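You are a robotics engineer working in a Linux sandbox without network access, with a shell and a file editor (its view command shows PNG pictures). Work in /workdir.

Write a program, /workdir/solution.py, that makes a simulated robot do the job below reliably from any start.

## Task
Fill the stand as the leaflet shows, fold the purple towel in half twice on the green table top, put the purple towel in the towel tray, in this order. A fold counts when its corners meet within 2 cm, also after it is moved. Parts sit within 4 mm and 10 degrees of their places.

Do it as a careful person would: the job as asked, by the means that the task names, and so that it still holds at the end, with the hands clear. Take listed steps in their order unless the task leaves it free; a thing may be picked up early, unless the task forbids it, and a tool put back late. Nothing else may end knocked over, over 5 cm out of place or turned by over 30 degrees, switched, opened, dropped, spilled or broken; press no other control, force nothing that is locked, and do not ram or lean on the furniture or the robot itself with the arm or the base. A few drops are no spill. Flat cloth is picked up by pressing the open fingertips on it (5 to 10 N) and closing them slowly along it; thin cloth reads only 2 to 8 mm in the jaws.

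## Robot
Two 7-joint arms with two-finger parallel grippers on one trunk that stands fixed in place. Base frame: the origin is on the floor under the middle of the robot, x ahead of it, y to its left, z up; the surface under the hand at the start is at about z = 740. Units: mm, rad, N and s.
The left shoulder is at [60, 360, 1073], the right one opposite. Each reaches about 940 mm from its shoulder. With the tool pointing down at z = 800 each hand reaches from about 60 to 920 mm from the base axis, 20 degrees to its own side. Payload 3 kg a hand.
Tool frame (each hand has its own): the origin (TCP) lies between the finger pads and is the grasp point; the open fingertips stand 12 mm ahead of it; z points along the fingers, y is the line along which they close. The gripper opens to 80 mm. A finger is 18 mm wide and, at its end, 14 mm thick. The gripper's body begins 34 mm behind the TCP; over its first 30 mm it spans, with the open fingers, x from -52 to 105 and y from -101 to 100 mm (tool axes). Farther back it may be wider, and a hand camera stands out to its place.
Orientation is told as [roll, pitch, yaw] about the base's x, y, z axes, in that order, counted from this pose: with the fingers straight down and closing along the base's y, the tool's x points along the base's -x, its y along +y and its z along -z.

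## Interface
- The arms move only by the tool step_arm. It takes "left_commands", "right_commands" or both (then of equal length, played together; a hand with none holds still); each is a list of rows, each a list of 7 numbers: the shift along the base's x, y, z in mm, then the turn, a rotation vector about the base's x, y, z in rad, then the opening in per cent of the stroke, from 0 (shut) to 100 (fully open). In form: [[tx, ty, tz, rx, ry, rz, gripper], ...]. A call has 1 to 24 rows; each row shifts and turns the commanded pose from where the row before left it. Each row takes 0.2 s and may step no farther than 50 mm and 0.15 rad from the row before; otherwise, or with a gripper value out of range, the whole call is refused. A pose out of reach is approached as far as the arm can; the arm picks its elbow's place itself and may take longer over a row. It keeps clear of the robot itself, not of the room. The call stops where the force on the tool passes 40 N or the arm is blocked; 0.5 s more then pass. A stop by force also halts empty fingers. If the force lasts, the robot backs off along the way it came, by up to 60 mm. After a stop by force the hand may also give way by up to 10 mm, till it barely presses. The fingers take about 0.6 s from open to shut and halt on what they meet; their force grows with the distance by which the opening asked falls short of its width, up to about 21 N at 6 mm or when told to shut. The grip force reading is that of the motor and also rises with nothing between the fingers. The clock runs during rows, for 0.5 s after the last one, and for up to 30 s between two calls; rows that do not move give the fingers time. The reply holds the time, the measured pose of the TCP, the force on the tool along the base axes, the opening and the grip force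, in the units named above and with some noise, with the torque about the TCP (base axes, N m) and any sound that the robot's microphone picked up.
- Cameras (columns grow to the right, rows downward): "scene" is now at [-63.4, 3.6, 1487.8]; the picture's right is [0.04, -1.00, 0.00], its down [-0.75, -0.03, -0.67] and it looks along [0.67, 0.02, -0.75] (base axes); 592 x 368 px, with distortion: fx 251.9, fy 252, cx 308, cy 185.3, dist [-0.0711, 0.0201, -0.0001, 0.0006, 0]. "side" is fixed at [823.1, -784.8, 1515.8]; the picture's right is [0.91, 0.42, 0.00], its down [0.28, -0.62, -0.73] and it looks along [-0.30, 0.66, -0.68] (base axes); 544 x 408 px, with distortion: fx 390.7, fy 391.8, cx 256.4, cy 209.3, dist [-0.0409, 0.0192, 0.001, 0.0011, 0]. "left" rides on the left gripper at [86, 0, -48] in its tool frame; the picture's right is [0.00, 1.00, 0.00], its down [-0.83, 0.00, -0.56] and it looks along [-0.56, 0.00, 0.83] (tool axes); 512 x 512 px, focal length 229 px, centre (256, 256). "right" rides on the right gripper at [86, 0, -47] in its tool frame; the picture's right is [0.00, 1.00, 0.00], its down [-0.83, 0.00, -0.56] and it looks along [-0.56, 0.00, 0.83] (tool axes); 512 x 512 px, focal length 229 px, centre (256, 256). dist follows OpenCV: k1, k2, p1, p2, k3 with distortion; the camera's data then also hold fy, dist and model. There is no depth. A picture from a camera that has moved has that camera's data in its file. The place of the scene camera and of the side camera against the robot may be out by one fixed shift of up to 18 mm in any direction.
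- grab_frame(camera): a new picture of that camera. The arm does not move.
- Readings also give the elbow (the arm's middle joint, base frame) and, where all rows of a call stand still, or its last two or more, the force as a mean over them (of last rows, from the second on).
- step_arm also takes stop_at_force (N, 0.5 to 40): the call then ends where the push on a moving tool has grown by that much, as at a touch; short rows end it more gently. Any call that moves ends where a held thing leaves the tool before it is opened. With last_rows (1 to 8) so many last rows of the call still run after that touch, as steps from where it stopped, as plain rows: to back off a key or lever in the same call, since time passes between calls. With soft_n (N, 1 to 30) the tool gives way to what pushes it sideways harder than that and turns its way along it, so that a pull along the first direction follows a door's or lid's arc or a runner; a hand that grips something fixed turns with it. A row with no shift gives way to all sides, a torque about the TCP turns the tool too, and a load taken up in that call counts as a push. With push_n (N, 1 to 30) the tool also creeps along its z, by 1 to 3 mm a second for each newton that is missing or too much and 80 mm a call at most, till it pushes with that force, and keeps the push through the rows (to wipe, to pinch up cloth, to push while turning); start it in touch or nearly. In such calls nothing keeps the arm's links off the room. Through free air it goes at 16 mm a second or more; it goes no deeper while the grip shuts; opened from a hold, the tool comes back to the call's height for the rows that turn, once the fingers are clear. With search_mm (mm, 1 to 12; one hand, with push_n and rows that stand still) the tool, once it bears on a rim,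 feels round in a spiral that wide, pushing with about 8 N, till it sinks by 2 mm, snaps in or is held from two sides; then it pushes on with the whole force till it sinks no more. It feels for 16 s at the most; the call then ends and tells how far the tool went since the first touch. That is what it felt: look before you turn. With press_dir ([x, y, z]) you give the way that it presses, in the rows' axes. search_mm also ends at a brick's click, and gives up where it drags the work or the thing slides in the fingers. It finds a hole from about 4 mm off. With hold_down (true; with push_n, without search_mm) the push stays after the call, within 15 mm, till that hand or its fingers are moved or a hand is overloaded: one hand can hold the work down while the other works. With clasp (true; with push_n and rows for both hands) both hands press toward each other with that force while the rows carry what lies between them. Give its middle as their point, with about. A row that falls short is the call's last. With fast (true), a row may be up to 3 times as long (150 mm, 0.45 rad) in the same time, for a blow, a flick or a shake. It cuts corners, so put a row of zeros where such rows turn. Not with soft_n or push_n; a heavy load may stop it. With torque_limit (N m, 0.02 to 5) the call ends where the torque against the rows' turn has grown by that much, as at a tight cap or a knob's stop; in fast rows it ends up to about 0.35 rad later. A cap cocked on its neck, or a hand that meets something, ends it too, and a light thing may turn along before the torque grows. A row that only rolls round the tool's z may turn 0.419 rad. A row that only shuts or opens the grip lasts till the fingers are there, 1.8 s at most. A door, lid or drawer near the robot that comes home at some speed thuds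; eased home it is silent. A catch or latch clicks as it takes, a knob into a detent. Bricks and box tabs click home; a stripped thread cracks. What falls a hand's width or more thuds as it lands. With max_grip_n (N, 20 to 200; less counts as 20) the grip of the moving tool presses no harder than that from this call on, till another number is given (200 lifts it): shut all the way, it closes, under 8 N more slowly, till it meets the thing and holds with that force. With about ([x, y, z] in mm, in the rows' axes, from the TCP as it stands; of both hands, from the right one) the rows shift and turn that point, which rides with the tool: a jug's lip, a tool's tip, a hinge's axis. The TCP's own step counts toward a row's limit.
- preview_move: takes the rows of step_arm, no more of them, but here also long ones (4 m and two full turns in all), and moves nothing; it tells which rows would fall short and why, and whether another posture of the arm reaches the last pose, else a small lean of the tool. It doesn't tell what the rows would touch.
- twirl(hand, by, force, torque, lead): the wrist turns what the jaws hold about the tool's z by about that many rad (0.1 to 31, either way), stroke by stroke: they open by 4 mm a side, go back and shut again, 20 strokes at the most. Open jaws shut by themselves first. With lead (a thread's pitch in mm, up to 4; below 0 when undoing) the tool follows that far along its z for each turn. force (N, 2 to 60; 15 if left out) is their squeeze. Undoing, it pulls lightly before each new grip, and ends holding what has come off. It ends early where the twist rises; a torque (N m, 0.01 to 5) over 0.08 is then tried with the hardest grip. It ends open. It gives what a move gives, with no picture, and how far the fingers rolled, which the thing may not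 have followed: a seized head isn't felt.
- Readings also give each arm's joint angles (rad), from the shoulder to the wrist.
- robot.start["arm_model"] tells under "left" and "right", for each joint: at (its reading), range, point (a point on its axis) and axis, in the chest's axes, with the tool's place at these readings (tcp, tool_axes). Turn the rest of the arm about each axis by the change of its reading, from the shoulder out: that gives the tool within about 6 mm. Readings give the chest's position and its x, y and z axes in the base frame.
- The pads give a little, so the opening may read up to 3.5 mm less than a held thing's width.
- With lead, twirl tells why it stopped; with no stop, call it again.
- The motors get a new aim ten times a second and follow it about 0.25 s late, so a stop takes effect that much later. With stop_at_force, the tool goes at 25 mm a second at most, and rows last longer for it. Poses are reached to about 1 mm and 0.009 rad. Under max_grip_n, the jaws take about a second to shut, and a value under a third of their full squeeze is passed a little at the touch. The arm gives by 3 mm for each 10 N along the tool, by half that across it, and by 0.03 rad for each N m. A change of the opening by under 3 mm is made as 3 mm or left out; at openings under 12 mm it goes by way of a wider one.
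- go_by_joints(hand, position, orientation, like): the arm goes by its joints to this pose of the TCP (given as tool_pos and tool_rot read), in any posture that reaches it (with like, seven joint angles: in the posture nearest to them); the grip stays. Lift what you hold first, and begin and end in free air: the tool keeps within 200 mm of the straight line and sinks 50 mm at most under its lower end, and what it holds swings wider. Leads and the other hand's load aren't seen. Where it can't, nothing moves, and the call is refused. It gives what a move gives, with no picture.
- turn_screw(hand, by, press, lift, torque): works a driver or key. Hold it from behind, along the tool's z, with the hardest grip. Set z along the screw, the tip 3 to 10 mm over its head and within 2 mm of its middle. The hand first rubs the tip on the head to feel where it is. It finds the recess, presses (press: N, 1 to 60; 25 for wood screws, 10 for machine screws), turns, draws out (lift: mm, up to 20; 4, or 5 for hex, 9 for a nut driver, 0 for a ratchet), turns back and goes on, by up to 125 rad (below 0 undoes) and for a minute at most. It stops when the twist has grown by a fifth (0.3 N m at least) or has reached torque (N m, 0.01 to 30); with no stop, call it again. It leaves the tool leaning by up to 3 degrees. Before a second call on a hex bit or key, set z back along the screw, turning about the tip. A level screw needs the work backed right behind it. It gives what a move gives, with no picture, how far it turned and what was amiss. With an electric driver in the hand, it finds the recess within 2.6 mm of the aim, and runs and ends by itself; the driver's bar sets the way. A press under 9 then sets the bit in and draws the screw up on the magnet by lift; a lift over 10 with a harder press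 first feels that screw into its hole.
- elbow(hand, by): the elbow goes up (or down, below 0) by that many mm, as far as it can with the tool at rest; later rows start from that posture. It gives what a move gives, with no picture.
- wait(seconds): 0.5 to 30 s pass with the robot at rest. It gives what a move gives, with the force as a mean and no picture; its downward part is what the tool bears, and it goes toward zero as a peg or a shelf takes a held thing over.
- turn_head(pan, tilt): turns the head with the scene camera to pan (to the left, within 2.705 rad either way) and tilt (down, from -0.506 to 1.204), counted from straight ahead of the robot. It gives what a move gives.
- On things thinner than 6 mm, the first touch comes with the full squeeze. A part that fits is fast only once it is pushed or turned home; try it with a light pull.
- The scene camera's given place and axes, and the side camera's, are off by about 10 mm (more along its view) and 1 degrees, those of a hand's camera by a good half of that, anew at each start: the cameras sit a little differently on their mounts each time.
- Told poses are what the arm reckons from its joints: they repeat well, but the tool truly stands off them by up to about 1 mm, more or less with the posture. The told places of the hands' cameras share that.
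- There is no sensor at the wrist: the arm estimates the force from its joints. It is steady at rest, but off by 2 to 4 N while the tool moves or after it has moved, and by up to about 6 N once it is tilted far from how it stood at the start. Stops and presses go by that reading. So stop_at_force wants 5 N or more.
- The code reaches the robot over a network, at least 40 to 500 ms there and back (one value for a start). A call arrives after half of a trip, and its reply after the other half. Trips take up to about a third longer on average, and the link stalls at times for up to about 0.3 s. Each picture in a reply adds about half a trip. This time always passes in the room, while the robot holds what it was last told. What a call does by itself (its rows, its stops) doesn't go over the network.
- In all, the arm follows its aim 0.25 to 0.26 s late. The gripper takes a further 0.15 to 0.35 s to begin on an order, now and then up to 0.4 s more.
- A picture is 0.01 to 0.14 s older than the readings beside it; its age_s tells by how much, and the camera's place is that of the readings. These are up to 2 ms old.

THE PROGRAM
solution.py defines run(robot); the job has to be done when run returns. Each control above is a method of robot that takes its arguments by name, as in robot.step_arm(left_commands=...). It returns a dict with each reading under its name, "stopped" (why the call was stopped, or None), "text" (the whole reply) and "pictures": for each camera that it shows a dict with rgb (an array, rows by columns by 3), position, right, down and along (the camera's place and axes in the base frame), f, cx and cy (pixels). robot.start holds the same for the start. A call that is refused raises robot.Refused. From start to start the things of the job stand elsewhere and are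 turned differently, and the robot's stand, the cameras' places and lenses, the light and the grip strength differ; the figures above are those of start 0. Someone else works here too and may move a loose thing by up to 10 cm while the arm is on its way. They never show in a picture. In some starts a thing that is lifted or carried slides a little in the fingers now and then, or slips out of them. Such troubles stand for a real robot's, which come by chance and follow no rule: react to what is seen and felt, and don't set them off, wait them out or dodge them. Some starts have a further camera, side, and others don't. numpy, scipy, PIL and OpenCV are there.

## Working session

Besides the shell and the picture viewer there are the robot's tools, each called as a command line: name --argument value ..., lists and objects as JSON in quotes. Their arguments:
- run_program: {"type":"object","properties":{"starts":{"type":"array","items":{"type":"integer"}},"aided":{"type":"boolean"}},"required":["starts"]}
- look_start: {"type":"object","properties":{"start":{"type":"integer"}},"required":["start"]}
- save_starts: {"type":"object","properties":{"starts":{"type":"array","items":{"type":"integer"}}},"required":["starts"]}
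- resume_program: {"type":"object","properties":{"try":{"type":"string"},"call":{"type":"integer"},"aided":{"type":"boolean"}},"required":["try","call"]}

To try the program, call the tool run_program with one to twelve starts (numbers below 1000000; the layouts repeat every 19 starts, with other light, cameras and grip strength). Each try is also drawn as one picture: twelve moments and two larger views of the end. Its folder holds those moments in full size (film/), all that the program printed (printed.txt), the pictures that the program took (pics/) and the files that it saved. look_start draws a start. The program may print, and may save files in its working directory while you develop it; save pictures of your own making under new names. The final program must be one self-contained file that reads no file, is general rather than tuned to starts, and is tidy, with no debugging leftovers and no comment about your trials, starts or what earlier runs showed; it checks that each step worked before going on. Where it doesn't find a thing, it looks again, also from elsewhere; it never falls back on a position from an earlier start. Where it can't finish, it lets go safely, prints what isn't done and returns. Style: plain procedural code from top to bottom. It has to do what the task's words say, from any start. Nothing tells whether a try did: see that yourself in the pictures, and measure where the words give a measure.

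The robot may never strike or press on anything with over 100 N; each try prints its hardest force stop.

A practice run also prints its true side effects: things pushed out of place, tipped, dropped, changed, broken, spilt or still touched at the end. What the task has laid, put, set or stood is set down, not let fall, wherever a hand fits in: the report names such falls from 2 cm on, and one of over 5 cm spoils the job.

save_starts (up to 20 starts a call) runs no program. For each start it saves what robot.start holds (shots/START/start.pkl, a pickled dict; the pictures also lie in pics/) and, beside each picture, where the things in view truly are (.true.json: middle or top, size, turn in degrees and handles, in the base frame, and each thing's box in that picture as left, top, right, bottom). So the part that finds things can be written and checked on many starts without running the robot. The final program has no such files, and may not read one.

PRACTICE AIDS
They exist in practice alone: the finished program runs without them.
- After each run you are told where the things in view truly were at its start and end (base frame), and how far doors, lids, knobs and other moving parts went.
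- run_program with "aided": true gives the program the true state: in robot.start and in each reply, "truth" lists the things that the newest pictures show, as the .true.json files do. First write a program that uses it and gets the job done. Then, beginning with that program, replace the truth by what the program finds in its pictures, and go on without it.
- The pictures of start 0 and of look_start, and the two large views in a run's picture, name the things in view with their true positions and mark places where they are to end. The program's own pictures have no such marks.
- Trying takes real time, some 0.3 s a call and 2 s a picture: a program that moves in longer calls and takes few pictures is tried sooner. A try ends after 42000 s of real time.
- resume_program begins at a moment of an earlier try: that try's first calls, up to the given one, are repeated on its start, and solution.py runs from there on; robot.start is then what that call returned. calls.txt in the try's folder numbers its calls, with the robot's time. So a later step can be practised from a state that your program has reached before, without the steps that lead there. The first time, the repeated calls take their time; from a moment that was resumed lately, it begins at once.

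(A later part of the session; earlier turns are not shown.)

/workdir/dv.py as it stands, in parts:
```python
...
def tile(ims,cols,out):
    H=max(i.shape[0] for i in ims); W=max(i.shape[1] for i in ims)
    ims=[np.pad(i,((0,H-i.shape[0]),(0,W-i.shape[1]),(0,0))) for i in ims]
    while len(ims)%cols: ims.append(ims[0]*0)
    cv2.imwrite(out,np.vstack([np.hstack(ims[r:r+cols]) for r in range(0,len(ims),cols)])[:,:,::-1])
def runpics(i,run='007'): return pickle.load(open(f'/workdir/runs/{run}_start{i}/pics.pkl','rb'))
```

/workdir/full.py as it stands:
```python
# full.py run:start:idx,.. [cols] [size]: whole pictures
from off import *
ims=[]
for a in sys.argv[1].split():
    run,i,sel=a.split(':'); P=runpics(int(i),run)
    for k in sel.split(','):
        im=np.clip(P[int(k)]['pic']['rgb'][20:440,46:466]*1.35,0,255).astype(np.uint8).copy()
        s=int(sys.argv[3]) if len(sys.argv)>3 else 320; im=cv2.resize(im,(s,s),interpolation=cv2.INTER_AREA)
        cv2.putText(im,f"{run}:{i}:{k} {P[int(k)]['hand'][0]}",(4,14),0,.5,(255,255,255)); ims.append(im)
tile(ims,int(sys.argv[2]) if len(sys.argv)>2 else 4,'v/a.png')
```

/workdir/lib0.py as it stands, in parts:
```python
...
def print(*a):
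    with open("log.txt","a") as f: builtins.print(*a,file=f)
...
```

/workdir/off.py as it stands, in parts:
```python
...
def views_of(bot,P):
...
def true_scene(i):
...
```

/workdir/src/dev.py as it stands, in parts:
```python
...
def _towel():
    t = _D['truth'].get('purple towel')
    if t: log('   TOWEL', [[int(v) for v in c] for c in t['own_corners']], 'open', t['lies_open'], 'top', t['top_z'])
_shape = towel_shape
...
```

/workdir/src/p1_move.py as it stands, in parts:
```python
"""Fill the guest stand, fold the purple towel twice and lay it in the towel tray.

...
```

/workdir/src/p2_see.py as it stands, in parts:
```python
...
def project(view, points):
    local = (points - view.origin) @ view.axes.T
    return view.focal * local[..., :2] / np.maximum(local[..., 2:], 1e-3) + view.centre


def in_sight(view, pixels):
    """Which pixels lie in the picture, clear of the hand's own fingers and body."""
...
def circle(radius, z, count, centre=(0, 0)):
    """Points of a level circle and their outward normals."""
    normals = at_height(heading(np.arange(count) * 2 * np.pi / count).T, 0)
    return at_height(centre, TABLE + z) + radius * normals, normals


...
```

```bash
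cd /workdir; grep -E "TOWEL|rect|ends|push_n" runs/031_start2/log.txt | sed -e 's/  */ /g' | cut -c1-160; grep -c . runs/031_start2/log.txt; grep "pic " runs/031_start2/log.txt | awk '{printf "%s %s %s; ",$1,$4,$5}'; python3 full.py "031:2:2,4,7,8,9,12,13,14,15,16" 5 300
```

```text
[3] 307/1131 TOWEL [[395, -229, 744], [665, -226, 747], [660, 230, 743], [386, 216, 746]] open 0.99 top 747.0
[3] 307/1131 rect [534.09 0.67 0.01] [270.15 452.59] 8.5
[6] 316/1156 . 5 {'push_n': 8} l [527.8, 203.3, 756.9] [-1.31 0.28 0. ] F[-0.1, -1.2, 7.6] g47.8 r [531.7, -204.1, 758.3] [ 1.83 0.28 -0. ] F[-2.0, 2.6, 7.6] g4
[7] 324/1209 . 12 {'push_n': 8} l [527.6, 203.8, 757.1] [-1.31 0.27 0. ] F[-0.1, -2.7, 7.2] g4.6 r [531.9, -204.5, 758.2] [ 1.83 0.28 -0. ] F[0.1, -1.3, 9.1] g6
[9] 325/1217 TOWEL [[415, -226, 744], [647, -228, 748], [639, 227, 743], [406, 224, 746]] open 0.9 top 761.0
[16] 341/1300 TOWEL [[608, -224, 743], [612, -227, 752], [604, 228, 749], [611, 231, 743]] open 0.51 top 758.0
[16] 341/1300 rect [550.82 2.46 0. ] [136.24 455.99] 9.4
[16] 341/1300 ends [[ 542.29 230.02]
[20] 352/1326 . 4 {'push_n': 8} l [554.3, 209.9, 756.6] [ 0.01 -0. -0.12] F[-2.5, 0.8, 8.5] g49.9 
[21] 356/1354 . 13 {'push_n': 8} l [555.9, 189.7, 758.0] [ 0.01 -0. -0.12] F[0.0, 1.5, 9.6] g9.3 
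[23] 357/1361 TOWEL [[609, -222, 743], [613, -225, 752], [601, 213, 764], [595, 220, 743]] open 0.48 top 779.0
[26] 364/1419 TOWEL [[609, -222, 743], [613, -226, 752], [606, -178, 832], [601, -139, 813]] open 0.26 top 835.0
[28] 366/1438 TOWEL [[609, -222, 743], [612, -226, 752], [607, -191, 796], [602, -155, 773]] open 0.26 top 799.0
[30] 368/1450 TOWEL [[609, -224, 743], [612, -228, 752], [608, -220, 779], [613, -209, 781]] open 0.26 top 790.0
[32] 370/1461 TOWEL [[609, -224, 743], [613, -228, 749], [610, -225, 759], [616, -214, 765]] open 0.27 top 770.0
[36] 377/1473 TOWEL [[609, -224, 743], [613, -228, 749], [610, -225, 759], [616, -214, 765]] open 0.27 top 770.0
[36] 377/1473 rect [ 551.13 -110.47 -0.04] [136.23 229.85] 7.9
[40] 387/1503 . 4 {'push_n': 8} r [561.3, -198.6, 764.3] [-0.05 0. 0.2 ] F[-1.0, -0.6, 6.6] g63.2 
[41] 391/1537 . 17 {'push_n': 8} r [561.8, -171.8, 763.9] [-0.05 -0.01 0.21] F[-0.1, -2.2, 8.5] g19.7 
[43] 392/1548 TOWEL [[607, -187, 745], [608, -192, 750], [602, -197, 759], [610, -161, 803]] open 0.23 top 803.0
[46] 400/1620 TOWEL [[462, -394, 941], [469, -394, 944], [468, -400, 951], [457, -387, 999]] open 0.08 top 999.0
[48] 405/1667 TOWEL [[687, -508, 770], [695, -508, 773], [694, -515, 780], [683, -503, 829]] open 0.23 top 829.0
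[50] 407/1684 TOWEL [[726, -522, 747], [739, -533, 747], [739, -537, 757], [731, -524, 766]] open 0.27 top 773.0
[52] 409/1690 TOWEL [[726, -522, 747], [739, -533, 747], [739, -537, 757], [731, -524, 766]] open 0.27 top 773.0
82
[2] 0 left; [3] 1 right; [9] 2 right; [15] 3 left; [16] 4 right; [23] 5 left; [26] 6 left; [28] 7 left; [30] 8 left; [32] 9 left; [35] 10 left; [36] 11 right; [43] 12 right; [46] 13 right; [48] 14 right; [50] 15 right; [52] 16 right; 
```

View /workdir/v/a.png

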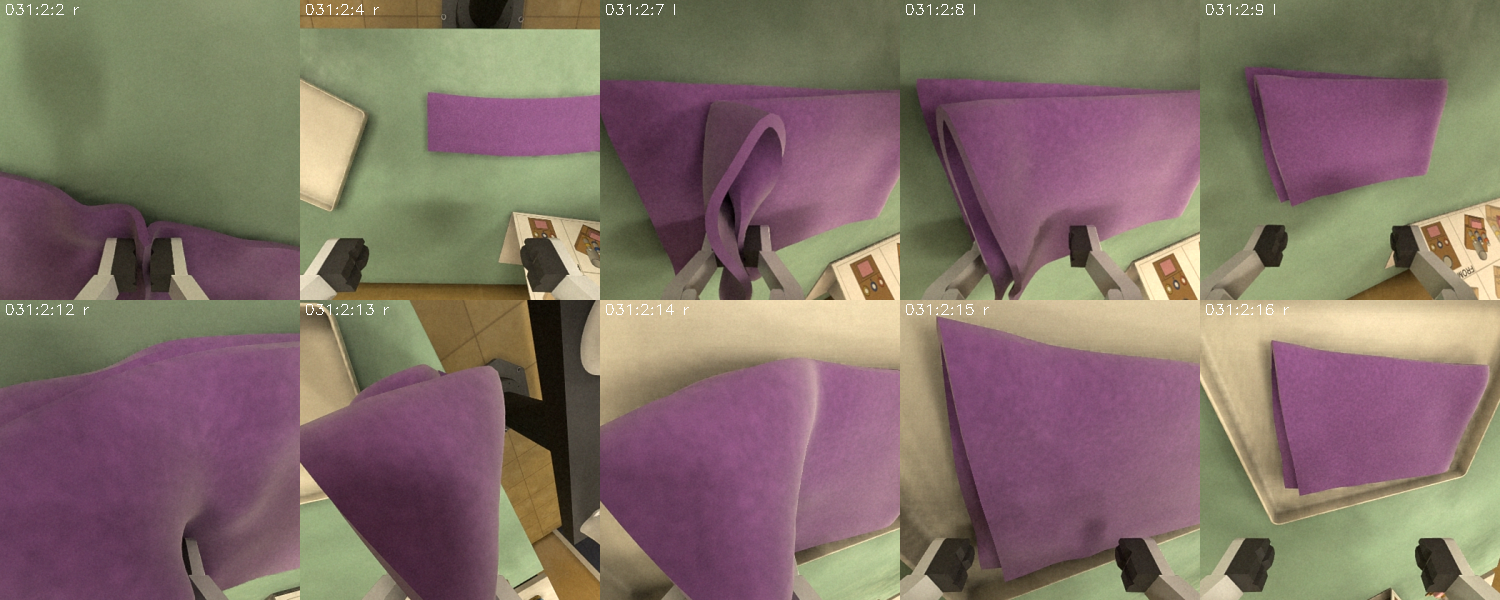

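```bash
cd /workdir
cat ev.py | head -40; python3 ev.py 029 3,4,20,26,29,36 | cut -c1-900
```

```text
# ev.py run starts : compact towel events
import sys,re
run=sys.argv[1]
for i in sys.argv[2].split(','):
    print('==',i); on=False; line=''; pic=None; tow=''; pics=[]
    for l in open(f'runs/{run}_start{i}/log.txt'):
        m=re.match(r'\[(\d+)\] (\d+)/\d+\s+(.*)',l)
        if not m: continue
        n,t,s=m.groups(); s=re.sub(r'\s+',' ',s)
        if s.startswith('> spread_towel'): on=True
        if s.startswith('pic'): pics.append(int(s.split()[1]))
        if not on: continue
        if s.startswith('TOWEL'): tow=s
        if s.startswith('rect'):
            v=re.findall(r'-?\d+\.?\d*',s)
            line+=f"\n {t}s [{n}] p{pics[-1]} open {tow.split('open')[1].split()[0] if tow else '?'} {float(v[3]):.0f}x{float(v[4]):.0f} r{float(v[5]):.0f}:"
        elif s.startswith('= plan_edges'): line+=' E'+str(re.findall(r'worth=(-?[\d.]+)',s)[:3]).replace("'",'')
        elif s.startswith('> pinch'): line+=' P'+''.join(h[0] for h in re.findall(r'(left|right):',s))
        elif s.startswith('< take_hold'): line+='+' if 'True' in s else '-'
        elif s.startswith('> take_corner'): line+=' corner'
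        elif s.startswith('< take_lowest_tip'): line+=' tip'+('+' if 'True' in s else '-')
        elif s.startswith('> lay_between'): line+=' LAY'+s.split()[-2]
        elif s.startswith('> fold_l'): line+=' FOLD1'
        elif s.startswith('> fold_c'): line+=' FOLD2'
        elif s.startswith('> carry'): line+=' CARRY'
        elif s.startswith('= note_place'): line+=' MOVED'
        elif s.startswith('preview'): line+=' pv'
        elif 'STOP' in s:
            w=s.split('STOP')[1]; line+=' !'+('left' if 'left the tool' in w else 'touch' if 'as asked' in w or 'grown' in w or 'stop_at' in w else re.sub(r'stopped in row \d+ ','',w)[:45])
    print(line)
== 3

 195s [134] p44 open 0.29 148x241 r47: E[] corner Pr !touch+
 228s [149] p48 open 0.26 145x778 r51: Pl+ tip+ LAY-1
 264s [168] p54 open 0.5 138x462 r76: E[3.79] Plr !touch !left+ LAY1.00 !touch
 299s [186] p60 open 0.98 272x449 r28: E[4.88, 3.05] Plr !touch+ LAY1.00
 333s [204] p66 open 0.98 271x453 r9: FOLD1 Plr !touch
 365s [219] p70 open 0.5 136x455 r12: FOLD2 Pr
 405s [236] p74 open 0.29 143x243 r31:
 406s [239] p76 open 0.29 145x251 r34: E[] corner Pl !touch Pl !touch+
 453s [259] p80 open 0.14 175x611 r63: Pr Pr Pr- tip-
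 482s [278] p84 open 0.2 128x206 r48: E[] corner Pl !touch+
 518s [293] p88 open 0.23 235x711 r92: Pr !touch+ tip+ LAY-1 !left
 552s [310] p93 open 0.35 158x321 r96: E[] corner Pl !touch+ tip-
 598s [337] p100 open 0.21 143x182 r24: E[] corner Pr !touch+
 635s [352] p104 open 0.16 188x693 r109: Pl !touch+ tip+ LAY-1 !touch
 673s [370] p110 open 0.5 157x409 r40: E[2.97, 2.34] Plr !touch+ LAY1.00 !touch
 717s [388] p116 open 0.88 240x453 r29: E[4.86, 3.86] Plr !touch+ LAY-1.00
 753s [406] p122 open 0.95 254x453 r23: E[4.92, 3.04] Plr !touch
== 4

 200s [113] p37 open 0.26 146x213 r42: E[] corner Pr !touch+
 239s [129] p41 open 0.19 256x776 r83: Pl !touch+ tip+ LAY-1
 286s [148] p47 open 0.65 185x468 r94: E[3.55, 0.59] Plr !touch+ LAY1.00 !touch
 328s [166] p53 open 0.9 247x452 r29: E[4.95] Plr !touch+ LAY-1.00
 367s [184] p59 open 1.0 273x454 r7: FOLD1 Plr !touch
 400s [199] p63 open 0.5 136x455 r12: FOLD2 Pr
 438s [216] p67 open 0.27 143x229 r14: CARRY Pr !left
 484s [237] p73 open 0.26 140x218 r23:
 486s [240] p75 open 0.26 132x215 r20: E[] corner Pr !touch+
 527s [255] p79 open 0.12 217x565 r85: tip-
 542s [264] p83 open 0.24 138x221 r52: E[] corner Pr !touch+
 575s [279] p87 open 0.17 165x791 r51: Pl !touch+ tip+ LAY-1 !touch
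 612s [297] p93 open 0.65 235x375 r90: E[1.24] Plr !touch !left+ LAY1.00 !touch
 654s [315] p99 open 0.6 225x370 r100: E[3.21] Plr !touch+ LAY1.00 !touch
 695s [333] p105 open 0.57 197x371 r51: E[3.02] Plr !touch+ LAY1.00 !touch
 737s [351] p111 open 0.57 162x447 r46: corner Pr !left Pr
== 20

 351s [183] p50 open 0.27 151x225 r54: E[] corner Pr+
 396s [199] p54 open 0.16 167x476 r61: Pl !touch+ tip+ LAY-1 ! (left hand): the arm was blocked (arm near t
 443s [220] p60 open 0.63 178x471 r88: E[3.74, 1.41] Plr !touch ! (right hand): the force on the tool passed i+ LAY1.00 !touch
 484s [238] p66 open 0.92 263x436 r27: E[4.08, 3.63] Plr !touch !left+ LAY-1.00
 526s [256] p72 open 0.89 248x449 r29: E[4.93, 4.79] Plr !touch+ LAY1.00 !touch
 568s [274] p78 open 1.0 271x457 r6: FOLD1 pv pv Plr !touch
 604s [291] p82 open 0.52 137x458 r8: FOLD2 Pl
 645s [308] p86 open 0.28 134x247 r21:
 647s [311] p88 open 0.28 135x251 r22: E[] corner Pr !touch+
 685s [325] p92 open 0.12 157x278 r64: tip- !touch
 710s [335] p96 open 0.18 138x161 r15: E[] corner Pr !touch !left+
 751s [351] p100 open 0.12 114x449 r42: Pl Pl
== 26

 172s [116] p37 open 0.27 156x220 r56: E[] corner Pr !touch+
 202s [130] p41 open 0.12 232x536 r130: tip-
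 216s [139] p45 open 0.2 154x158 r22: E[] corner Pr !touch+
 249s [153] p49 open 0.19 221x683 r114: Pl Pl Pl !touch+ tip+ LAY-1 !touch
 288s [177] p55 open 0.4 155x346 r81: E[] corner Pl !touch+
 320s [191] p59 open 0.32 212x718 r65: Pr !touch Pr !touch+ tip+ LAY-1
 376s [216] p65 open 0.47 143x440 r90: E[3.26] Plr !touch+ LAY1.00 !touch
 418s [234] p71 open 0.97 270x445 r14: E[4.98] Plr !touch+ LAY-1.00
 454s [252] p77 open 0.92 252x450 r22: E[4.93, 4.85] Plr !touch+ LAY1.00
 490s [270] p83 open 1.0 271x456 r6: FOLD1 Plr !touch
 521s [285] p87 open 0.52 138x457 r10: FOLD2 Pr
 558s [302] p91 open 0.27 139x233 r13: CARRY Pr
 603s [325] p97 open 0.26 140x228 r14: MOVED MOVED
== 29

 220s [121] p39 open 0.26 152x214 r48: E[] corner Pr+
 257s [136] p43 open 0.21 161x654 r105: Pl+ tip+ LAY-1 ! (left hand): the force on the tool passed it
 296s [155] p49 open 0.32 135x256 r58: E[] corner Pr+
 339s [170] p53 open 0.31 187x706 r60: Pl !touch+ tip+ LAY-1 !touch ! (left hand): the force on the tool passed it
 372s [188] p59 open 0.42 119x437 r34: E[2.59, 2.55] Plr !touch+ LAY1.00
 417s [207] p65 open 0.52 143x434 r41: E[3.61, 3.04, 1.92] Plr !touch+ LAY1.00
 457s [225] p71 open 0.57 153x443 r50: E[4.77, 3.74, 3.08] Plr !touch+ LAY-1.00
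 493s [243] p77 open 0.99 272x453 r12: FOLD1 Plr !touch
 528s [258] p81 open 0.51 136x456 r13: FOLD2 Pr
 568s [275] p85 open 0.27 140x237 r11: CARRY Pr
 612s [296] p91 open 0.26 137x227 r12:
== 36

 218s [113] p37 open 0.25 144x212 r45: E[] corner Pr !touch+
 254s [127] p41 open 0.13 282x583 r92: tip-
 271s [136] p45 open 0.21 146x174 r25: E[] corner Pr !touch+
 307s [150] p49 open 0.13 210x601 r84: tip-
 329s [159] p53 open 0.19 137x171 r44: E[] corner Pr !touch+
 364s [173] p57 open 0.12 280x630 r118: tip-
 381s [182] p61 open 0.15 129x137 r27: E[] corner Pr !touch+
 419s [196] p65 open 0.13 340x544 r132: tip-
 437s [205] p69 open 0.21 151x172 r25: E[] corner Pr !touch+
 479s [219] p73 open 0.15 268x698 r133: Pl Pl Pl- tip-
 513s [238] p77 open 0.19 133x158 r44: E[] corner Pr !touch+
 550s [252] p81 open 0.14 292x643 r95: Pl Pl Pl- tip-
 583s [271] p85 open 0.18 126x171 r43: E[] corner Pr !touch Pr !touch+
 633s [291] p89 open 0.13 392x610 r146: Pl Pl Pl- tip-
 673s [310] p93 open 0.17 145x148 r36: E[] corner Pr !touch+
 709s [324] p97 open 0.13 269x690 r86: Pl Pl Pl- tip-
 743s [343] p101 open 0.19 156x155 r68: E[] corner Pr !touch
```

```bash
cd /workdir && awk '/> spread_towel/{f=1} f{print}' runs/029_start36/log.txt | head -42 | sed -e 's/  */ /g' | grep -v "pic " | cut -c1-190; python3 full.py "029:36:37,41,49,57,73 029:26:41 029:4:79 029:20:92" 4 330
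```

```text
[110] 213/563 > spread_towel 
[111] 218/571 . 14 l [643.3, 75.7, 1110.8] [0.01 0.3 0. ] F[-0.9, 1.0, -0.2] g79.4 r [642.4, -263.6, 1110.2] [-0. 0.3 -0. ] F[-1.3, 0.7, -0.6] g80.1 
[113] 218/576 TOWEL [[462, -123, 743], [548, -165, 747], [721, -181, 743], [494, -120, 806]] open 0.25 top 806.0
[113] 218/576 seen 29692 [([570, -174], 1.7, 4.8), ([717, -181], 1.3, 3.7), ([668, -39], 2.0, 1.7), ([532, 19], 1.6, 1.2), ([459, -124], 0.9, 2.7)]
[113] 218/576 rect [594.01 -91.65 1.3 ] [143.9 212.2] 45.0
[113] 218/576 = plan_edges () 0.0s
[113] 218/576 = choose_mat [454. -33. 0.] 0.1s
[113] 218/576 > take_corner 
[114] 223/584 . 14 l [360.0, 541.0, 1089.4] [-0.01 -0. -0. ] F[-1.4, 1.2, -1.2] g79.4 
[114] 223/584 > take_hold {right:[ 498.24 -116.3 755. 0.2 0.28 0. ]} {right:[0.98 0.2 ]}
[114] 223/584 > pinch {right:[ 498.24 -116.3 755. 0.2 0.28 0. ]} 42.00
[115] 226/593 . 11 r [497.7, -116.6, 780.2] [0.21 0.28 0. ] F[-0.1, -0.4, 0.0] g42.0 
[116] 228/610 . 7 {'stop_at_force': 7, 'max_grip_n': 200} r [499.0, -116.5, 765.8] [0.21 0.28 0. ] F[-0.9, 0.6, 2.5] g42.0 STOP stopped in row 6 (right hand): the force on the tool changed b
[117] 230/623 . 5 {'push_n': 8} r [499.1, -116.4, 764.1] [ 0.21 0.28 -0. ] F[0.1, 0.7, 8.0] g42.0 
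[118] 234/660 . 11 {'push_n': 8} r [498.0, -115.9, 763.4] [0.21 0.28 0. ] F[-1.1, 1.9, 5.7] g8.4 
[119] 236/670 . 1 r [498.0, -115.9, 763.5] [0.21 0.28 0. ] F[-1.1, 1.5, 5.5] g8.4 
[119] 236/670 < pinch None
[120] 237/682 . 1 r [496.6, -116.7, 774.9] [0.21 0.28 0. ] F[0.0, 0.4, -1.5] g8.0 
[121] 237/686 TOWEL [[460, -115, 755], [545, -165, 744], [721, -181, 743], [490, -123, 793]] open 0.25 top 802.0
[121] 237/686 < take_hold True
[121] 237/686 < take_corner right
[121] 237/686 > take_lowest_tip [454. -33. 0.] right
[122] 243/742 . 22 r [454.2, 164.7, 1272.2] [1.56 0. 0. ] F[-0.8, -0.9, -2.1] g7.3 
[123] 243/748 TOWEL [[431, 146, 1233], [476, 142, 1078], [565, 130, 1069], [451, 163, 1294]] open 0.13 top 1299.0
[124] 249/806 . 21 r [454.3, -162.8, 1029.9] [ 1.57 0. -0.01] F[-1.7, -0.5, -0.3] g7.3 
[125] 249/813 TOWEL [[430, -181, 991], [474, -190, 837], [565, -203, 829], [450, -165, 1052]] open 0.13 top 1058.0
[126] 254/858 . 15 l [453.5, 117.1, 958.9] [-1.57 0. 0. ] F[-1.8, 1.8, 0.1] g79.4 
[127] 254/863 TOWEL [[430, -181, 991], [475, -189, 837], [565, -200, 829], [450, -165, 1052]] open 0.13 top 1058.0
[127] 254/863 seen 166168 [([572, -792], 1.5, 0.4), ([584, -791], 1.7, 0.5), ([649, -792], 1.3, 1.0), ([526, -203], 0.3, 3.3), ([505, -137], 2.2, 1.6), ([260, -792], 1.5, 0.5)]
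[127] 254/863 rect [ 462.44 -509.27 -0.17] [282.48 583.09] 91.7
[127] 254/863 < take_lowest_tip False
[127] 254/863 > give_up_hold 
[128] 256/890 . 6 r [454.0, -163.1, 870.7] [ 1.58 -0. 0. ] F[0.1, 0.1, -0.3] g7.3 
[129] 256/896 TOWEL [[432, -182, 829], [480, -190, 745], [547, -190, 743], [449, -166, 892]] open 0.16 top 898.0
[130] 262/954 . 19 {'stop_at_force': 7} r [454.3, -163.2, 790.5] [ 1.57 -0. 0. ] F[-0.8, -0.9, 1.7] g7.3 
```

View /workdir/v/a.png

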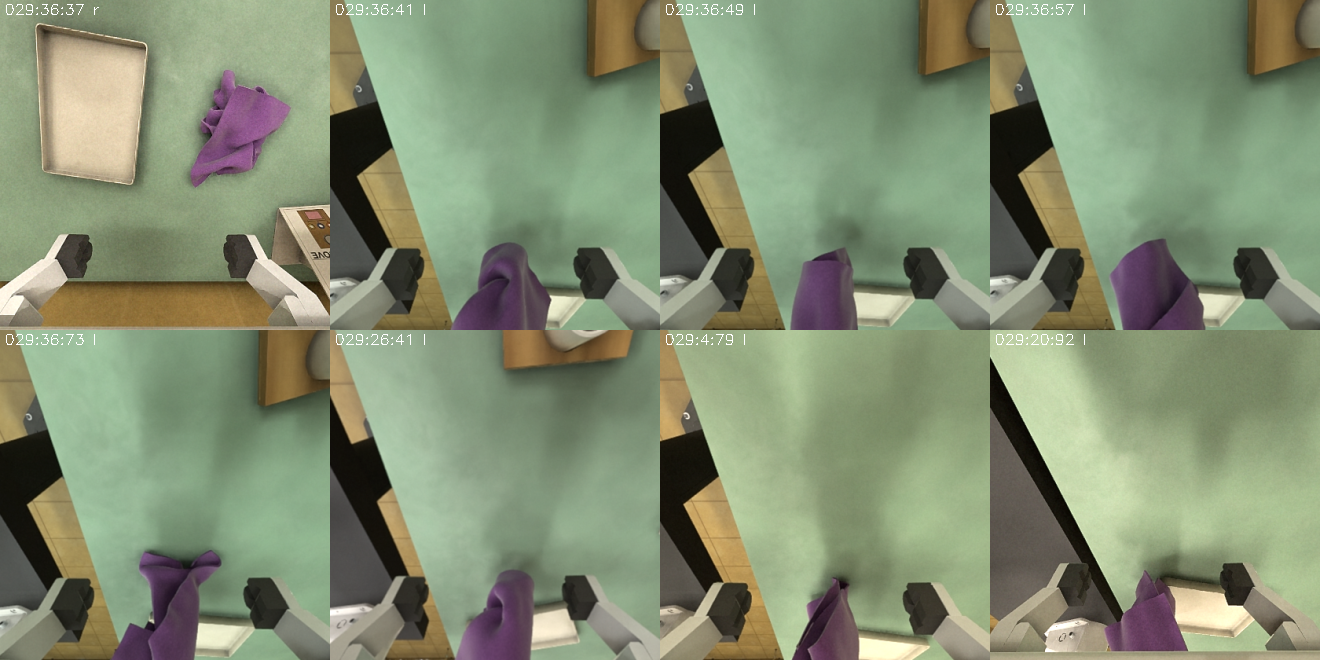

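```bash
cd /workdir && cat > tv.py <<'E'
# tv.py run:start:idx,.. [cols] : merged top views (pictures idx-1, idx) with true corners
from off import *
ims=[]
for a in sys.argv[1].split():
    run,i,sel=a.split(':'); P=runpics(int(i),run); bot,scene=true_scene(int(i)%19)
    for k in map(int,sel.split(',')):
        ps=P[k-1:k+1]; V=views_of(bot,ps); t=[t for p in ps for t in p['truth'] or [] if t['name']=='purple towel']
        C=np.array(t[-1]['own_corners']) if t else np.zeros((0,3)); c=t[-1]['centre'] if t else (500,0)
        x0,x1,y0,y1=c[0]-190,c[0]+190,c[1]-290,c[1]+290
        res=float(sys.argv[3]) if len(sys.argv)>3 else 1.7; u,w=np.meshgrid(np.arange(y1,y0,-res),np.arange(x1,x0,-res)); X=np.dstack([w,u,u*0+747.])
        L=[cv2.remap(p['pic']['rgb'],project(v,X).astype(np.float32),None,cv2.INTER_CUBIC) for p,v in zip(ps,V)]
        d=[np.where(in_sight(v,project(v,X)),np.linalg.norm(X-v.origin,axis=2),1e9) for v in V]
        im=np.clip(np.where((d[0]<d[1])[...,None],L[0],L[1])*1.5,0,255).astype(np.uint8)
        for n,c in enumerate(C): q=(int((y1-c[1])/res),int((x1-c[0])/res)); cv2.circle(im,q,2,(255,255,0),-1); cv2.putText(im,str(n),q,0,.45,(255,255,0))
        cv2.putText(im,f'{i}:{k}',(4,14),0,.5,(255,255,255)); ims.append(im)
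h,w=min(i.shape[0] for i in ims),min(i.shape[1] for i in ims)
tile([i[:h,:w] for i in ims],int(sys.argv[2]) if len(sys.argv)>2 else 4,'v/a.png')
E
python3 tv.py "029:29:49,59,65,71 029:4:93,99,105,111 029:20:60,66,72 029:26:55,65,71,77 029:3:54,60,110,116 029:4:53" 4
```

```text
(no output)
```

View /workdir/v/a.png

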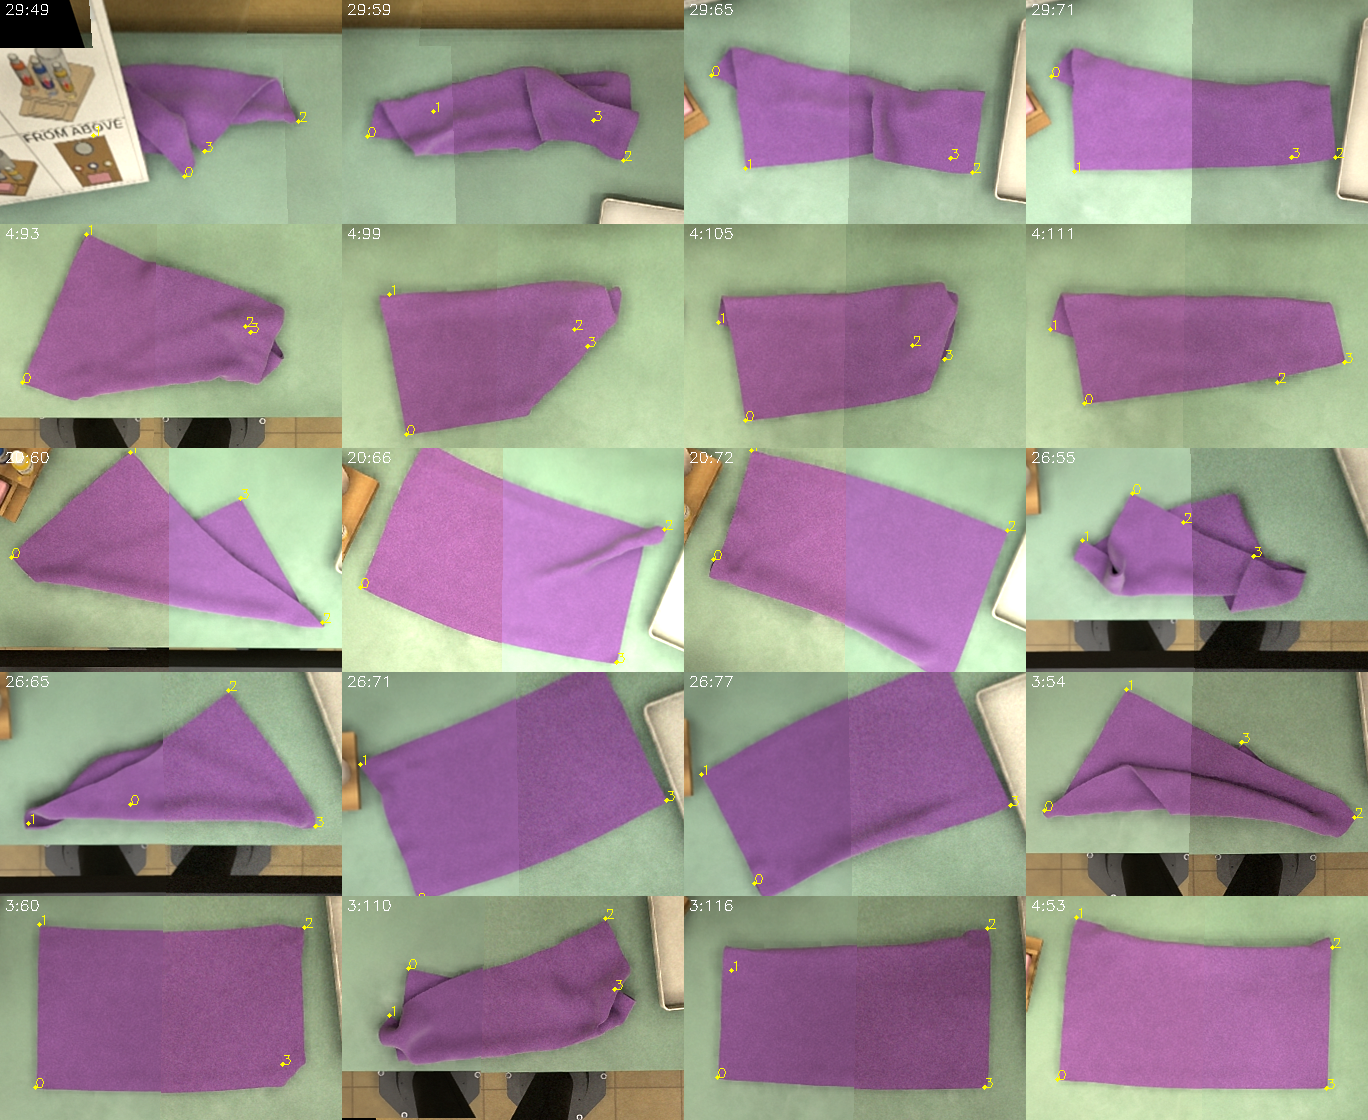

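```bash
cd /workdir && for s in 29 20; do echo == $s; grep -n -B7 -A4 -E "passed it|blocked" runs/029_start$s/log.txt | grep -v -E "pic |seen|rect" | sed -e 's/  */ /g' -e 's/^[0-9]*[-:]//' | cut -c1-260; done; python3 - <<'E'
from off import *
for i in (10,1):
    b,s=true_scene(i); print(i,s.table.ravel(),s.stand.place,s.tray.place,s.leaflet.place)
E
```

```text
== 29
[144] 279/1019 . 17 l [781.5, 206.2, 1019.6] [-1.31 0.28 -0. ] F[-0.2, -1.2, -1.0] g6.2 r [813.9, -186.0, 1018.9] [1.83 0.28 0. ] F[0.8, 0.4, -1.8] g7.7 
[145] 279/1022 TOWEL [[779, 213, 1028], [785, 128, 782], [807, -222, 1018], [724, -68, 900]] open 0.29 top 1029.0
[146] 285/1072 . 24 {'stop_at_force': 6} l [800.1, 255.3, 1019.7] [-1.31 0.27 0. ] F[-1.7, -5.9, 0.4] g6.2 r [830.3, -239.1, 1019.5] [ 1.83 0.28 -0. ] F[0.0, 2.4, -0.4] g7.7 
[147] 286/1082 . 1 {'stop_at_force': 6} l [800.0, 255.9, 1019.7] [-1.31 0.27 0. ] F[-1.3, -6.3, 0.2] g6.2 r [830.0, -240.5, 1019.4] [1.83 0.28 0. ] F[-0.3, 2.6, -0.3] g7.7 
[148] 286/1085 TOWEL [[796, 265, 1028], [786, 106, 827], [823, -277, 1019], [774, -68, 953]] open 0.17 top 1030.0
[149] 289/1101 . 20 l [803.6, 248.4, 1018.4] [-1.3 0.26 0.03] F[-4.5, -4.1, 6.7] g6.2 r [832.0, -258.8, 991.2] [1.83 0.28 0. ] F[0.0, 2.3, -1.9] g7.7 STOP stopped in row 5 (left hand): the force on the tool passed its limit at 47 N (the readings are from after
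[150] 289/1105 TOWEL [[799, 258, 1026], [791, 101, 824], [825, -295, 992], [783, -83, 929]] open 0.17 top 1026.0
[150] 289/1105 > release (left right) [-0.97 -0.26]
[151] 291/1120 . 4 l [787.8, 247.2, 1018.2] [-1.3 0.27 0.03] F[-1.0, 0.3, 6.0] g50.0 r [815.2, -264.3, 992.4] [ 1.83 0.29 -0.01] F[0.7, -0.4, -0.5] g49.7 
-
[177] 353/1458 > lay_between_hands [755. -45. 0.26] -1 462.85
[178] 358/1486 . 15 l [786.2, 216.2, 1019.0] [-1.32 0.28 -0.01] F[-2.1, -1.7, -1.2] g7.1 r [816.1, -196.3, 1019.3] [ 1.83 0.28 -0. ] F[-0.2, 0.2, 0.5] g3.5 
[179] 358/1488 TOWEL [[789, 216, 946], [757, 204, 885], [794, -163, 1009], [819, -116, 800]] open 0.2 top 1021.0
[180] 361/1514 . 21 {'stop_at_force': 6} l [792.7, 231.8, 1018.9] [-1.31 0.28 -0.01] F[-0.8, -4.9, 0.3] g7.1 r [822.9, -214.3, 1020.0] [ 1.83 0.28 -0.01] F[-1.2, 4.2, 0.0] g3.5 STOP stopped in row 12 (left hand): the force on the tool changed by as much as was
[181] 361/1518 TOWEL [[781, 242, 942], [781, 182, 888], [805, -175, 1015], [798, -100, 821]] open 0.2 top 1023.0
[182] 364/1537 . 20 l [791.0, 207.9, 980.9] [-1.31 0.28 0.01] F[-1.3, -1.3, 0.9] g7.0 r [834.5, -241.1, 970.7] [1.83 0.28 0. ] F[0.2, 0.9, -0.6] g3.4 STOP stopped in row 7 (left hand): the force on the tool passed its limit at 40 N (the readings are from after
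[183] 364/1540 TOWEL [[768, 218, 905], [767, 174, 842], [819, -207, 981], [814, -122, 762]] open 0.21 top 985.0
[183] 364/1540 > release (left right) [-0.97 -0.26]
[184] 366/1556 . 4 l [773.8, 204.2, 980.2] [-1.31 0.28 0.01] F[-0.7, 0.0, -0.1] g50.2 r [818.2, -246.1, 970.5] [1.83 0.28 0.01] F[0.8, -0.3, -0.5] g49.8 
== 20
[211] 423/1560 TOWEL [[710, 393, 993], [667, 217, 801], [608, -170, 1014], [623, 21, 843]] open 0.14 top 1029.0
[212] 429/1619 . 22 l [352.7, 390.2, 759.4] [-1.74 0.28 -0. ] F[0.6, -4.9, 4.9] g4.5 r [263.5, -64.8, 759.4] [1.4 0.28 0. ] F[-0.3, 3.4, 6.4] g5.1 
[213] 429/1625 TOWEL [[387, 455, 747], [530, 234, 752], [266, -109, 754], [448, 52, 743]] open 0.54 top 771.0
[213] 429/1625 > release (left right) [-0.98 0.17]
[214] 431/1643 . 4 l [336.0, 394.3, 758.6] [-1.75 0.28 0. ] F[-0.3, -2.9, 2.7] g49.9 r [245.6, -62.8, 759.0] [ 1.4 0.28 -0. ] F[-1.4, 1.7, 3.3] g50.6 
[215] 433/1656 . 6 l [336.3, 390.4, 774.5] [-1.75 0.28 -0. ] F[-1.0, -1.4, 1.3] g49.9 r [245.7, -58.9, 774.2] [1.4 0.28 0. ] F[-2.4, 1.5, -0.9] g50.6 STOP stopped in row 3 (left hand): the arm was blocked (arm near the robot's body); the commanded pose is now 
[215] 433/1656 < release None
[215] 433/1656 < lay_between_hands None
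[215] 433/1656 > give_up_hold 
[215] 433/1656 < give_up_hold None
-
[220] 443/1681 = edge_share 0.47 0.0s
[220] 443/1681 = plan_edges ({worth=3.74 poses={left:[492.3 235.74 755. -2.31 0.28 0. ] right:[250.89 -59.68 755. 0.84 0.28 0. ]} lead=1.00 inward={left:[-1. 0.06] right:[0.42 0.91]}} {worth=1.41 poses={left:[327.63 402.34 755. -1.33 0.28 0. ] right:[413.22 59
[220] 443/1681 = choose_mat [437. 111. -0.35] 0.9s
[220] 443/1681 > take_hold {left:[492.3 235.74 755. -2.31 0.28 0. ] right:[250.89 -59.68 755. 0.84 0.28 0. ]} {left:[-1. 0.06] right:[0.42 0.91]}
[220] 443/1681 > pinch {left:[492.3 235.74 755. -2.31 0.28 0. ] right:[250.89 -59.68 755. 0.84 0.28 0. ]} 42.00
[221] 451/1695 . 23 l [492.6, 234.9, 779.7] [-2.29 0.28 0.01] F[-0.5, -1.0, 1.5] g41.9 r [249.8, -60.1, 779.3] [0.84 0.28 0. ] F[-2.3, 0.5, 0.0] g41.9 
[222] 453/1706 . 7 {'stop_at_force': 7, 'max_grip_n': 200} l [492.8, 235.5, 758.3] [-2.31 0.28 -0.01] F[0.7, -0.8, 2.4] g41.9 r [250.8, -59.8, 756.6] [0.83 0.28 0. ] F[-0.2, -0.2, -1.4] g41.9 STOP stopped in row 7 (left hand): the force on the tool changed by 
[223] 455/1718 . 5 {'push_n': 8} l [492.9, 235.6, 758.0] [-2.31 0.28 -0.01] F[-0.1, -1.4, 3.5] g41.9 r [249.7, -59.9, 754.2] [0.83 0.28 0. ] F[-0.3, 0.6, 0.5] g41.9 STOP stopped in row 3 (right hand): the force on the tool passed its limit at 40 N (the reading
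[224] 460/1763 . 11 {'push_n': 8} l [493.1, 235.5, 757.6] [-2.3 0.28 -0. ] F[0.2, -1.3, 7.4] g4.5 r [250.0, -59.7, 754.1] [0.83 0.28 0. ] F[-2.3, 0.0, 8.2] g5.4 
[225] 462/1774 . 1 l [493.1, 235.5, 757.6] [-2.3 0.28 -0. ] F[0.2, -1.4, 7.3] g4.5 r [250.0, -59.7, 754.1] [0.83 0.28 0. ] F[-2.4, -0.1, 8.2] g5.4 
[225] 462/1774 < pinch None
[226] 463/1786 . 1 l [493.0, 236.3, 768.9] [-2.3 0.27 -0. ] F[0.3, -1.8, 0.0] g4.2 r [249.2, -60.6, 766.5] [0.83 0.28 0.01] F[-0.2, 1.2, -0.8] g5.4 
10 [ 205. -690.  925.  690.] [473.  354.    0.6] [ 478.  -371.    -1.7] [622.1 421.    0.1]
1 [ 205. -690.  925.  690.] [527. 441.  -2.] [ 429. -271.   -2.] [709.4 346.6   0.1]
```

```bash
cd /workdir && for r in 029_start24 029_start31 008_start0 009_start0; do echo == $r; grep -B4 -A7 -m1 -E "left the tool" runs/$r/log.txt | grep -v -E "pic |= find|= fit" | sed -e 's/  */ /g' | cut -c1-230; done; grep -l "left the tool" runs/*/log.txt | tr '\n' ' '
```

```text
== 029_start24
[100] 152/412 . 2 {'max_grip_n': 20} l [751.2, 21.8, 762.7] [ 0.23 -0.14 0. ] F[0.3, 0.1, -1.8] g63.6 
[101] 153/418 . 6 l [751.2, 21.8, 859.5] [ 0.23 -0.14 0. ] F[0.8, -2.0, -3.4] g63.6 
[101] 153/418 < pick_part True
[101] 153/418 > insert_part {aim=seat pick=[751.41 21.98 763.42 0.24 -0.14 0. ] put=[587.32 407.8 769.42 -0.69 -0.14 0. ] place=[592.7 403.32 -2.27] grip=(1.57 -0.14 -7.00 23.42) width=64.00 worth=18.80}
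[102] 155/423 . 13 l [718.9, 157.9, 859.4] [-0.17 -0.14 -0. ] F[0.7, -1.4, -0.4] g53.8 STOP stopped in row 6 (left hand): the held thing left the tool; the commanded pose is now the measured one heard: thud
[103] 155/424 err stand [-0.12 0.53] 0.2 z [740.0, 762.0] tilt 0
[103] 155/424 < insert_part False
[104] 157/427 . 2 l [718.8, 157.8, 859.3] [-0.17 -0.14 -0. ] F[0.2, -1.3, -1.2] g71.6 
== 029_start31
[30] 49/126 . 20 l [381.1, 214.1, 838.9] [-1.31 0.01 0. ] F[1.2, -1.1, 0.8] g74.9 
[32] 52/132 . 1 {'stop_at_force': 9} l [382.2, 212.4, 796.2] [-1.31 -0. 0. ] F[-0.1, 0.2, -0.9] g74.9 
[33] 54/138 . 2 {'max_grip_n': 20} l [381.8, 212.1, 796.2] [-1.31 0. 0. ] F[-0.2, -0.1, -0.6] g50.8 
[34] 56/144 . 6 l [382.4, 212.8, 889.1] [-1.31 -0. -0.01] F[-0.9, -0.9, 0.4] g42.8 STOP stopped in row 6 (left hand): the held thing left the tool; the commanded pose is now the measured one
[35] 58/147 . 2 l [382.1, 212.6, 889.4] [-1.31 -0. -0.01] F[-0.8, -0.4, 0.3] g58.7 
[36] 58/149 . 1 l [382.1, 212.6, 889.4] [-1.31 -0. -0.01] F[-0.7, -0.6, 0.4] g58.7 
[36] 58/149 < pick_part False
[36] 58/149 > inspect_part beaker
[37] 60/152 . 2 l [404.0, 129.5, 902.1] [-1.31 -0. -0.01] F[0.6, 0.1, 0.7] g79.9 
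== 008_start0
[94] 150/422 . 2 {'max_grip_n': 20} l [479.0, 13.3, 789.4] [-1.57 -0. 0. ] F[1.6, 1.1, 0.6] g26.9 
[95] 152/427 . 6 l [478.0, 11.9, 886.1] [-1.57 0.01 -0.01] F[1.1, 1.7, -0.5] g26.9 
[95] 152/427 < pick_part True
[95] 152/427 > insert_part lotion {turn=0.00 lean=0.00 offset=0.00 width=27.00} [653.18 327.73 -0.85]
[96] 155/436 . 14 l [637.3, 304.6, 885.5] [-0.9 -0. -0. ] F[2.0, 1.5, 1.1] g0.0 STOP stopped in row 13 (left hand): the held thing left the tool; the commanded pose is now the measured one
[97] 155/437 err stand [-0.03 0.09] 0.0 z [740.0, 762.0] tilt 0
[97] 155/437 < insert_part False
[97] 155/437 > inspect_part lotion
[98] 158/444 . 11 l [530.8, -55.6, 903.1] [-0.9 -0. 0. ] F[1.1, 0.0, 2.8] g80.0 
== 009_start0
[99] 166/574 . 11 l [609.6, 88.4, 786.3] [-0.1 -0.28 0. ] F[2.0, 1.1, 1.4] g80.0 
[101] 168/580 . 1 {'stop_at_force': 9} l [609.7, 88.6, 763.5] [-0.1 -0.28 0. ] F[2.3, 0.7, 2.3] g80.0 
[102] 170/586 . 2 {'max_grip_n': 20} l [609.6, 88.6, 763.5] [-0.1 -0.28 0. ] F[2.2, 0.8, 2.3] g63.7 
[103] 172/592 . 6 l [609.7, 87.6, 858.5] [-0.1 -0.28 0. ] F[1.0, 0.6, 1.9] g13.4 STOP stopped in row 6 (left hand): the held thing left the tool; the commanded pose is now the measured one
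[104] 174/597 . 2 l [609.7, 87.7, 858.6] [-0.1 -0.28 0. ] F[1.6, -0.5, 1.3] g71.7 
[105] 175/599 . 1 l [610.0, 87.5, 875.2] [-0.1 -0.28 0. ] F[1.5, -0.6, 0.2] g71.7 
[105] 175/599 < pick_part False
[105] 175/599 > inspect_part soap
[106] 177/603 . 5 l [702.6, 79.2, 849.7] [-0.1 0. 0. ] F[1.4, 1.2, 0.8] g79.7 
runs/008_start0/log.txt runs/009_start0/log.txt runs/009_start10/log.txt runs/009_start2/log.txt runs/012_start2/log.txt runs/022_start2/log.txt runs/029_start20/log.txt runs/029_start24/log.txt runs/029_start3/log.txt runs/029_start31/log.txt runs/029_start4/log.txt 
```

```bash
cd /workdir && grep -h "left the tool" runs/029_start{3,4,20}/log.txt | sed -e 's/  */ /g' | cut -c1-250; tail -5 runs/029_start31/printed.txt; grep -E "err|preview" runs/029_start31/log.txt | tail -12 | cut -c1-260; grep -E "err soap|preview" runs/029_start24/log.txt | cut -c1-200
```

```text
[172] 278/1027 . 11 {'push_n': 8} l [533.3, 119.7, 757.8] [-2.07 0.28 0. ] F[2.1, 2.2, 4.0] g14.3 r [360.0, -225.9, 759.4] [ 1.07 0.27 -0. ] F[-1.7, 0.9, 5.0] g6.3 STOP stopped in row 10 (right hand): the held thing left the tool; the commanded pose 
[301] 537/2907 . 17 l [621.7, 155.2, 1024.2] [-1.57 0.17 0. ] F[-1.2, 1.7, -1.3] g6.3 r [600.4, -94.1, 963.5] [1.33 0.28 0. ] F[0.3, 1.1, -0.2] g0.3 STOP stopped in row 12 (right hand): the held thing left the tool; the commanded pose is now the meas
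[222] 454/2199 . 19 {'push_n': 8} r [499.6, 64.3, 762.3] [ 0.04 0. -0.2 ] F[-0.6, -0.5, 3.4] g37.0 STOP stopped in row 9 (right hand): the held thing left the tool; the commanded pose is now the measured one
[301] 625/4010 . 11 {'push_n': 8} l [573.1, 109.2, 758.0] [-2.13 0.28 0. ] F[0.4, 1.3, 3.0] g15.9 r [410.0, -183.3, 767.0] [1. 0.27 0. ] F[0.0, 0.2, 4.9] g16.5 STOP stopped in row 7 (right hand): the held thing left the tool; the commanded pose is no
[358] 758/4907 . 1 r [529.9, -246.5, 769.1] [0.98 0.28 0. ] F[0.4, -0.4, 0.0] g0.5 STOP stopped in row 1 (right hand): the held thing left the tool; the commanded pose is now the measured one
[73] 147/409 . 6 l [329.6, 216.4, 880.4] [-1.49 0.01 0. ] F[-1.4, -1.6, 1.2] g11.8 STOP stopped in row 6 (left hand): the held thing left the tool; the commanded pose is now the measured one
[124] 239/643 . 6 l [553.0, 170.3, 866.5] [-1.09 0. 0. ] F[-0.1, 0.3, 1.7] g12.2 STOP stopped in row 5 (left hand): the held thing left the tool; the commanded pose is now the measured one
[242] 500/2025 . 11 {'push_n': 8} l [437.0, 339.2, 758.8] [-1.86 0.28 0. ] F[0.9, -2.1, 3.2] g5.8 r [318.5, -48.3, 758.2] [ 1.28 0.27 -0. ] F[-1.0, 2.3, 3.1] g6.1 STOP stopped in row 10 (right hand): the held thing left the tool; the commanded pose i
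[341] 730/3844 . 11 {'push_n': 8} r [294.9, -16.9, 770.2] [-2.15 0.28 0. ] F[0.2, 0.1, 4.2] g16.6 STOP stopped in row 7 (right hand): the held thing left the tool; the commanded pose is now the measured one
Stopped: the beaker is out of reach. Not done: filling the stand; folding the towel and putting it in the tray; a last look at the stand.
[25] 34/94       err stand [-0.89 -0.7 ] -0.2 z [740.0, 762.0] tilt 0
[25] 34/94       err tray [1.4  0.03] -2.2 z [740.0, 765.0] tilt 0
[25] 34/94       err beaker [-3.   -1.75] 55.0 z [740.0, 815.0] tilt 0
[25] 34/94       err shampoo [ 1.   -2.25] 26.0 z [740.0, 816.0] tilt 0
[25] 34/94       err bath foam [ 2.88 -0.75] 50.0 z [740.0, 816.0] tilt 0
[25] 34/94       err lotion [ 1.25 -1.38] -42.0 z [740.0, 816.0] tilt 0
[25] 34/94       err soap [-0.12 -4.12] -26.0 z [740.0, 762.0] tilt 0
[28] 44/114         err beaker [-1.14 -0.29] 55.0 z [740.0, 815.0] tilt 0
[38] 60/154         err beaker [-49.14  78.71] -73.0 z [728.0, 802.0] tilt 88
[47] 72/186         err beaker [0.84 0.3 ] 89.1 z [728.0, 802.0] tilt 88
[25] 33/91       err soap [-8.34 -2.32] 76.0 z [740.0, 762.0] tilt 0
[95] 145/398         err soap [-0.78  0.61] -0.5 z [740.0, 762.0] tilt 0
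[114] 169/459         err soap [ 9.33 -2.86] -0.3 z [740.0, 782.0] tilt 90
[128] 189/514         err soap [ 5.77 -6.08] 0.2 z [746.0, 788.0] tilt 90
[132] 192/521         err soap [ 5.69 -6.34] 0.1 z [746.0, 788.0] tilt 90
[136] 194/529         err soap [0.06 3.43] 0.1 z [746.0, 788.0] tilt 90
```

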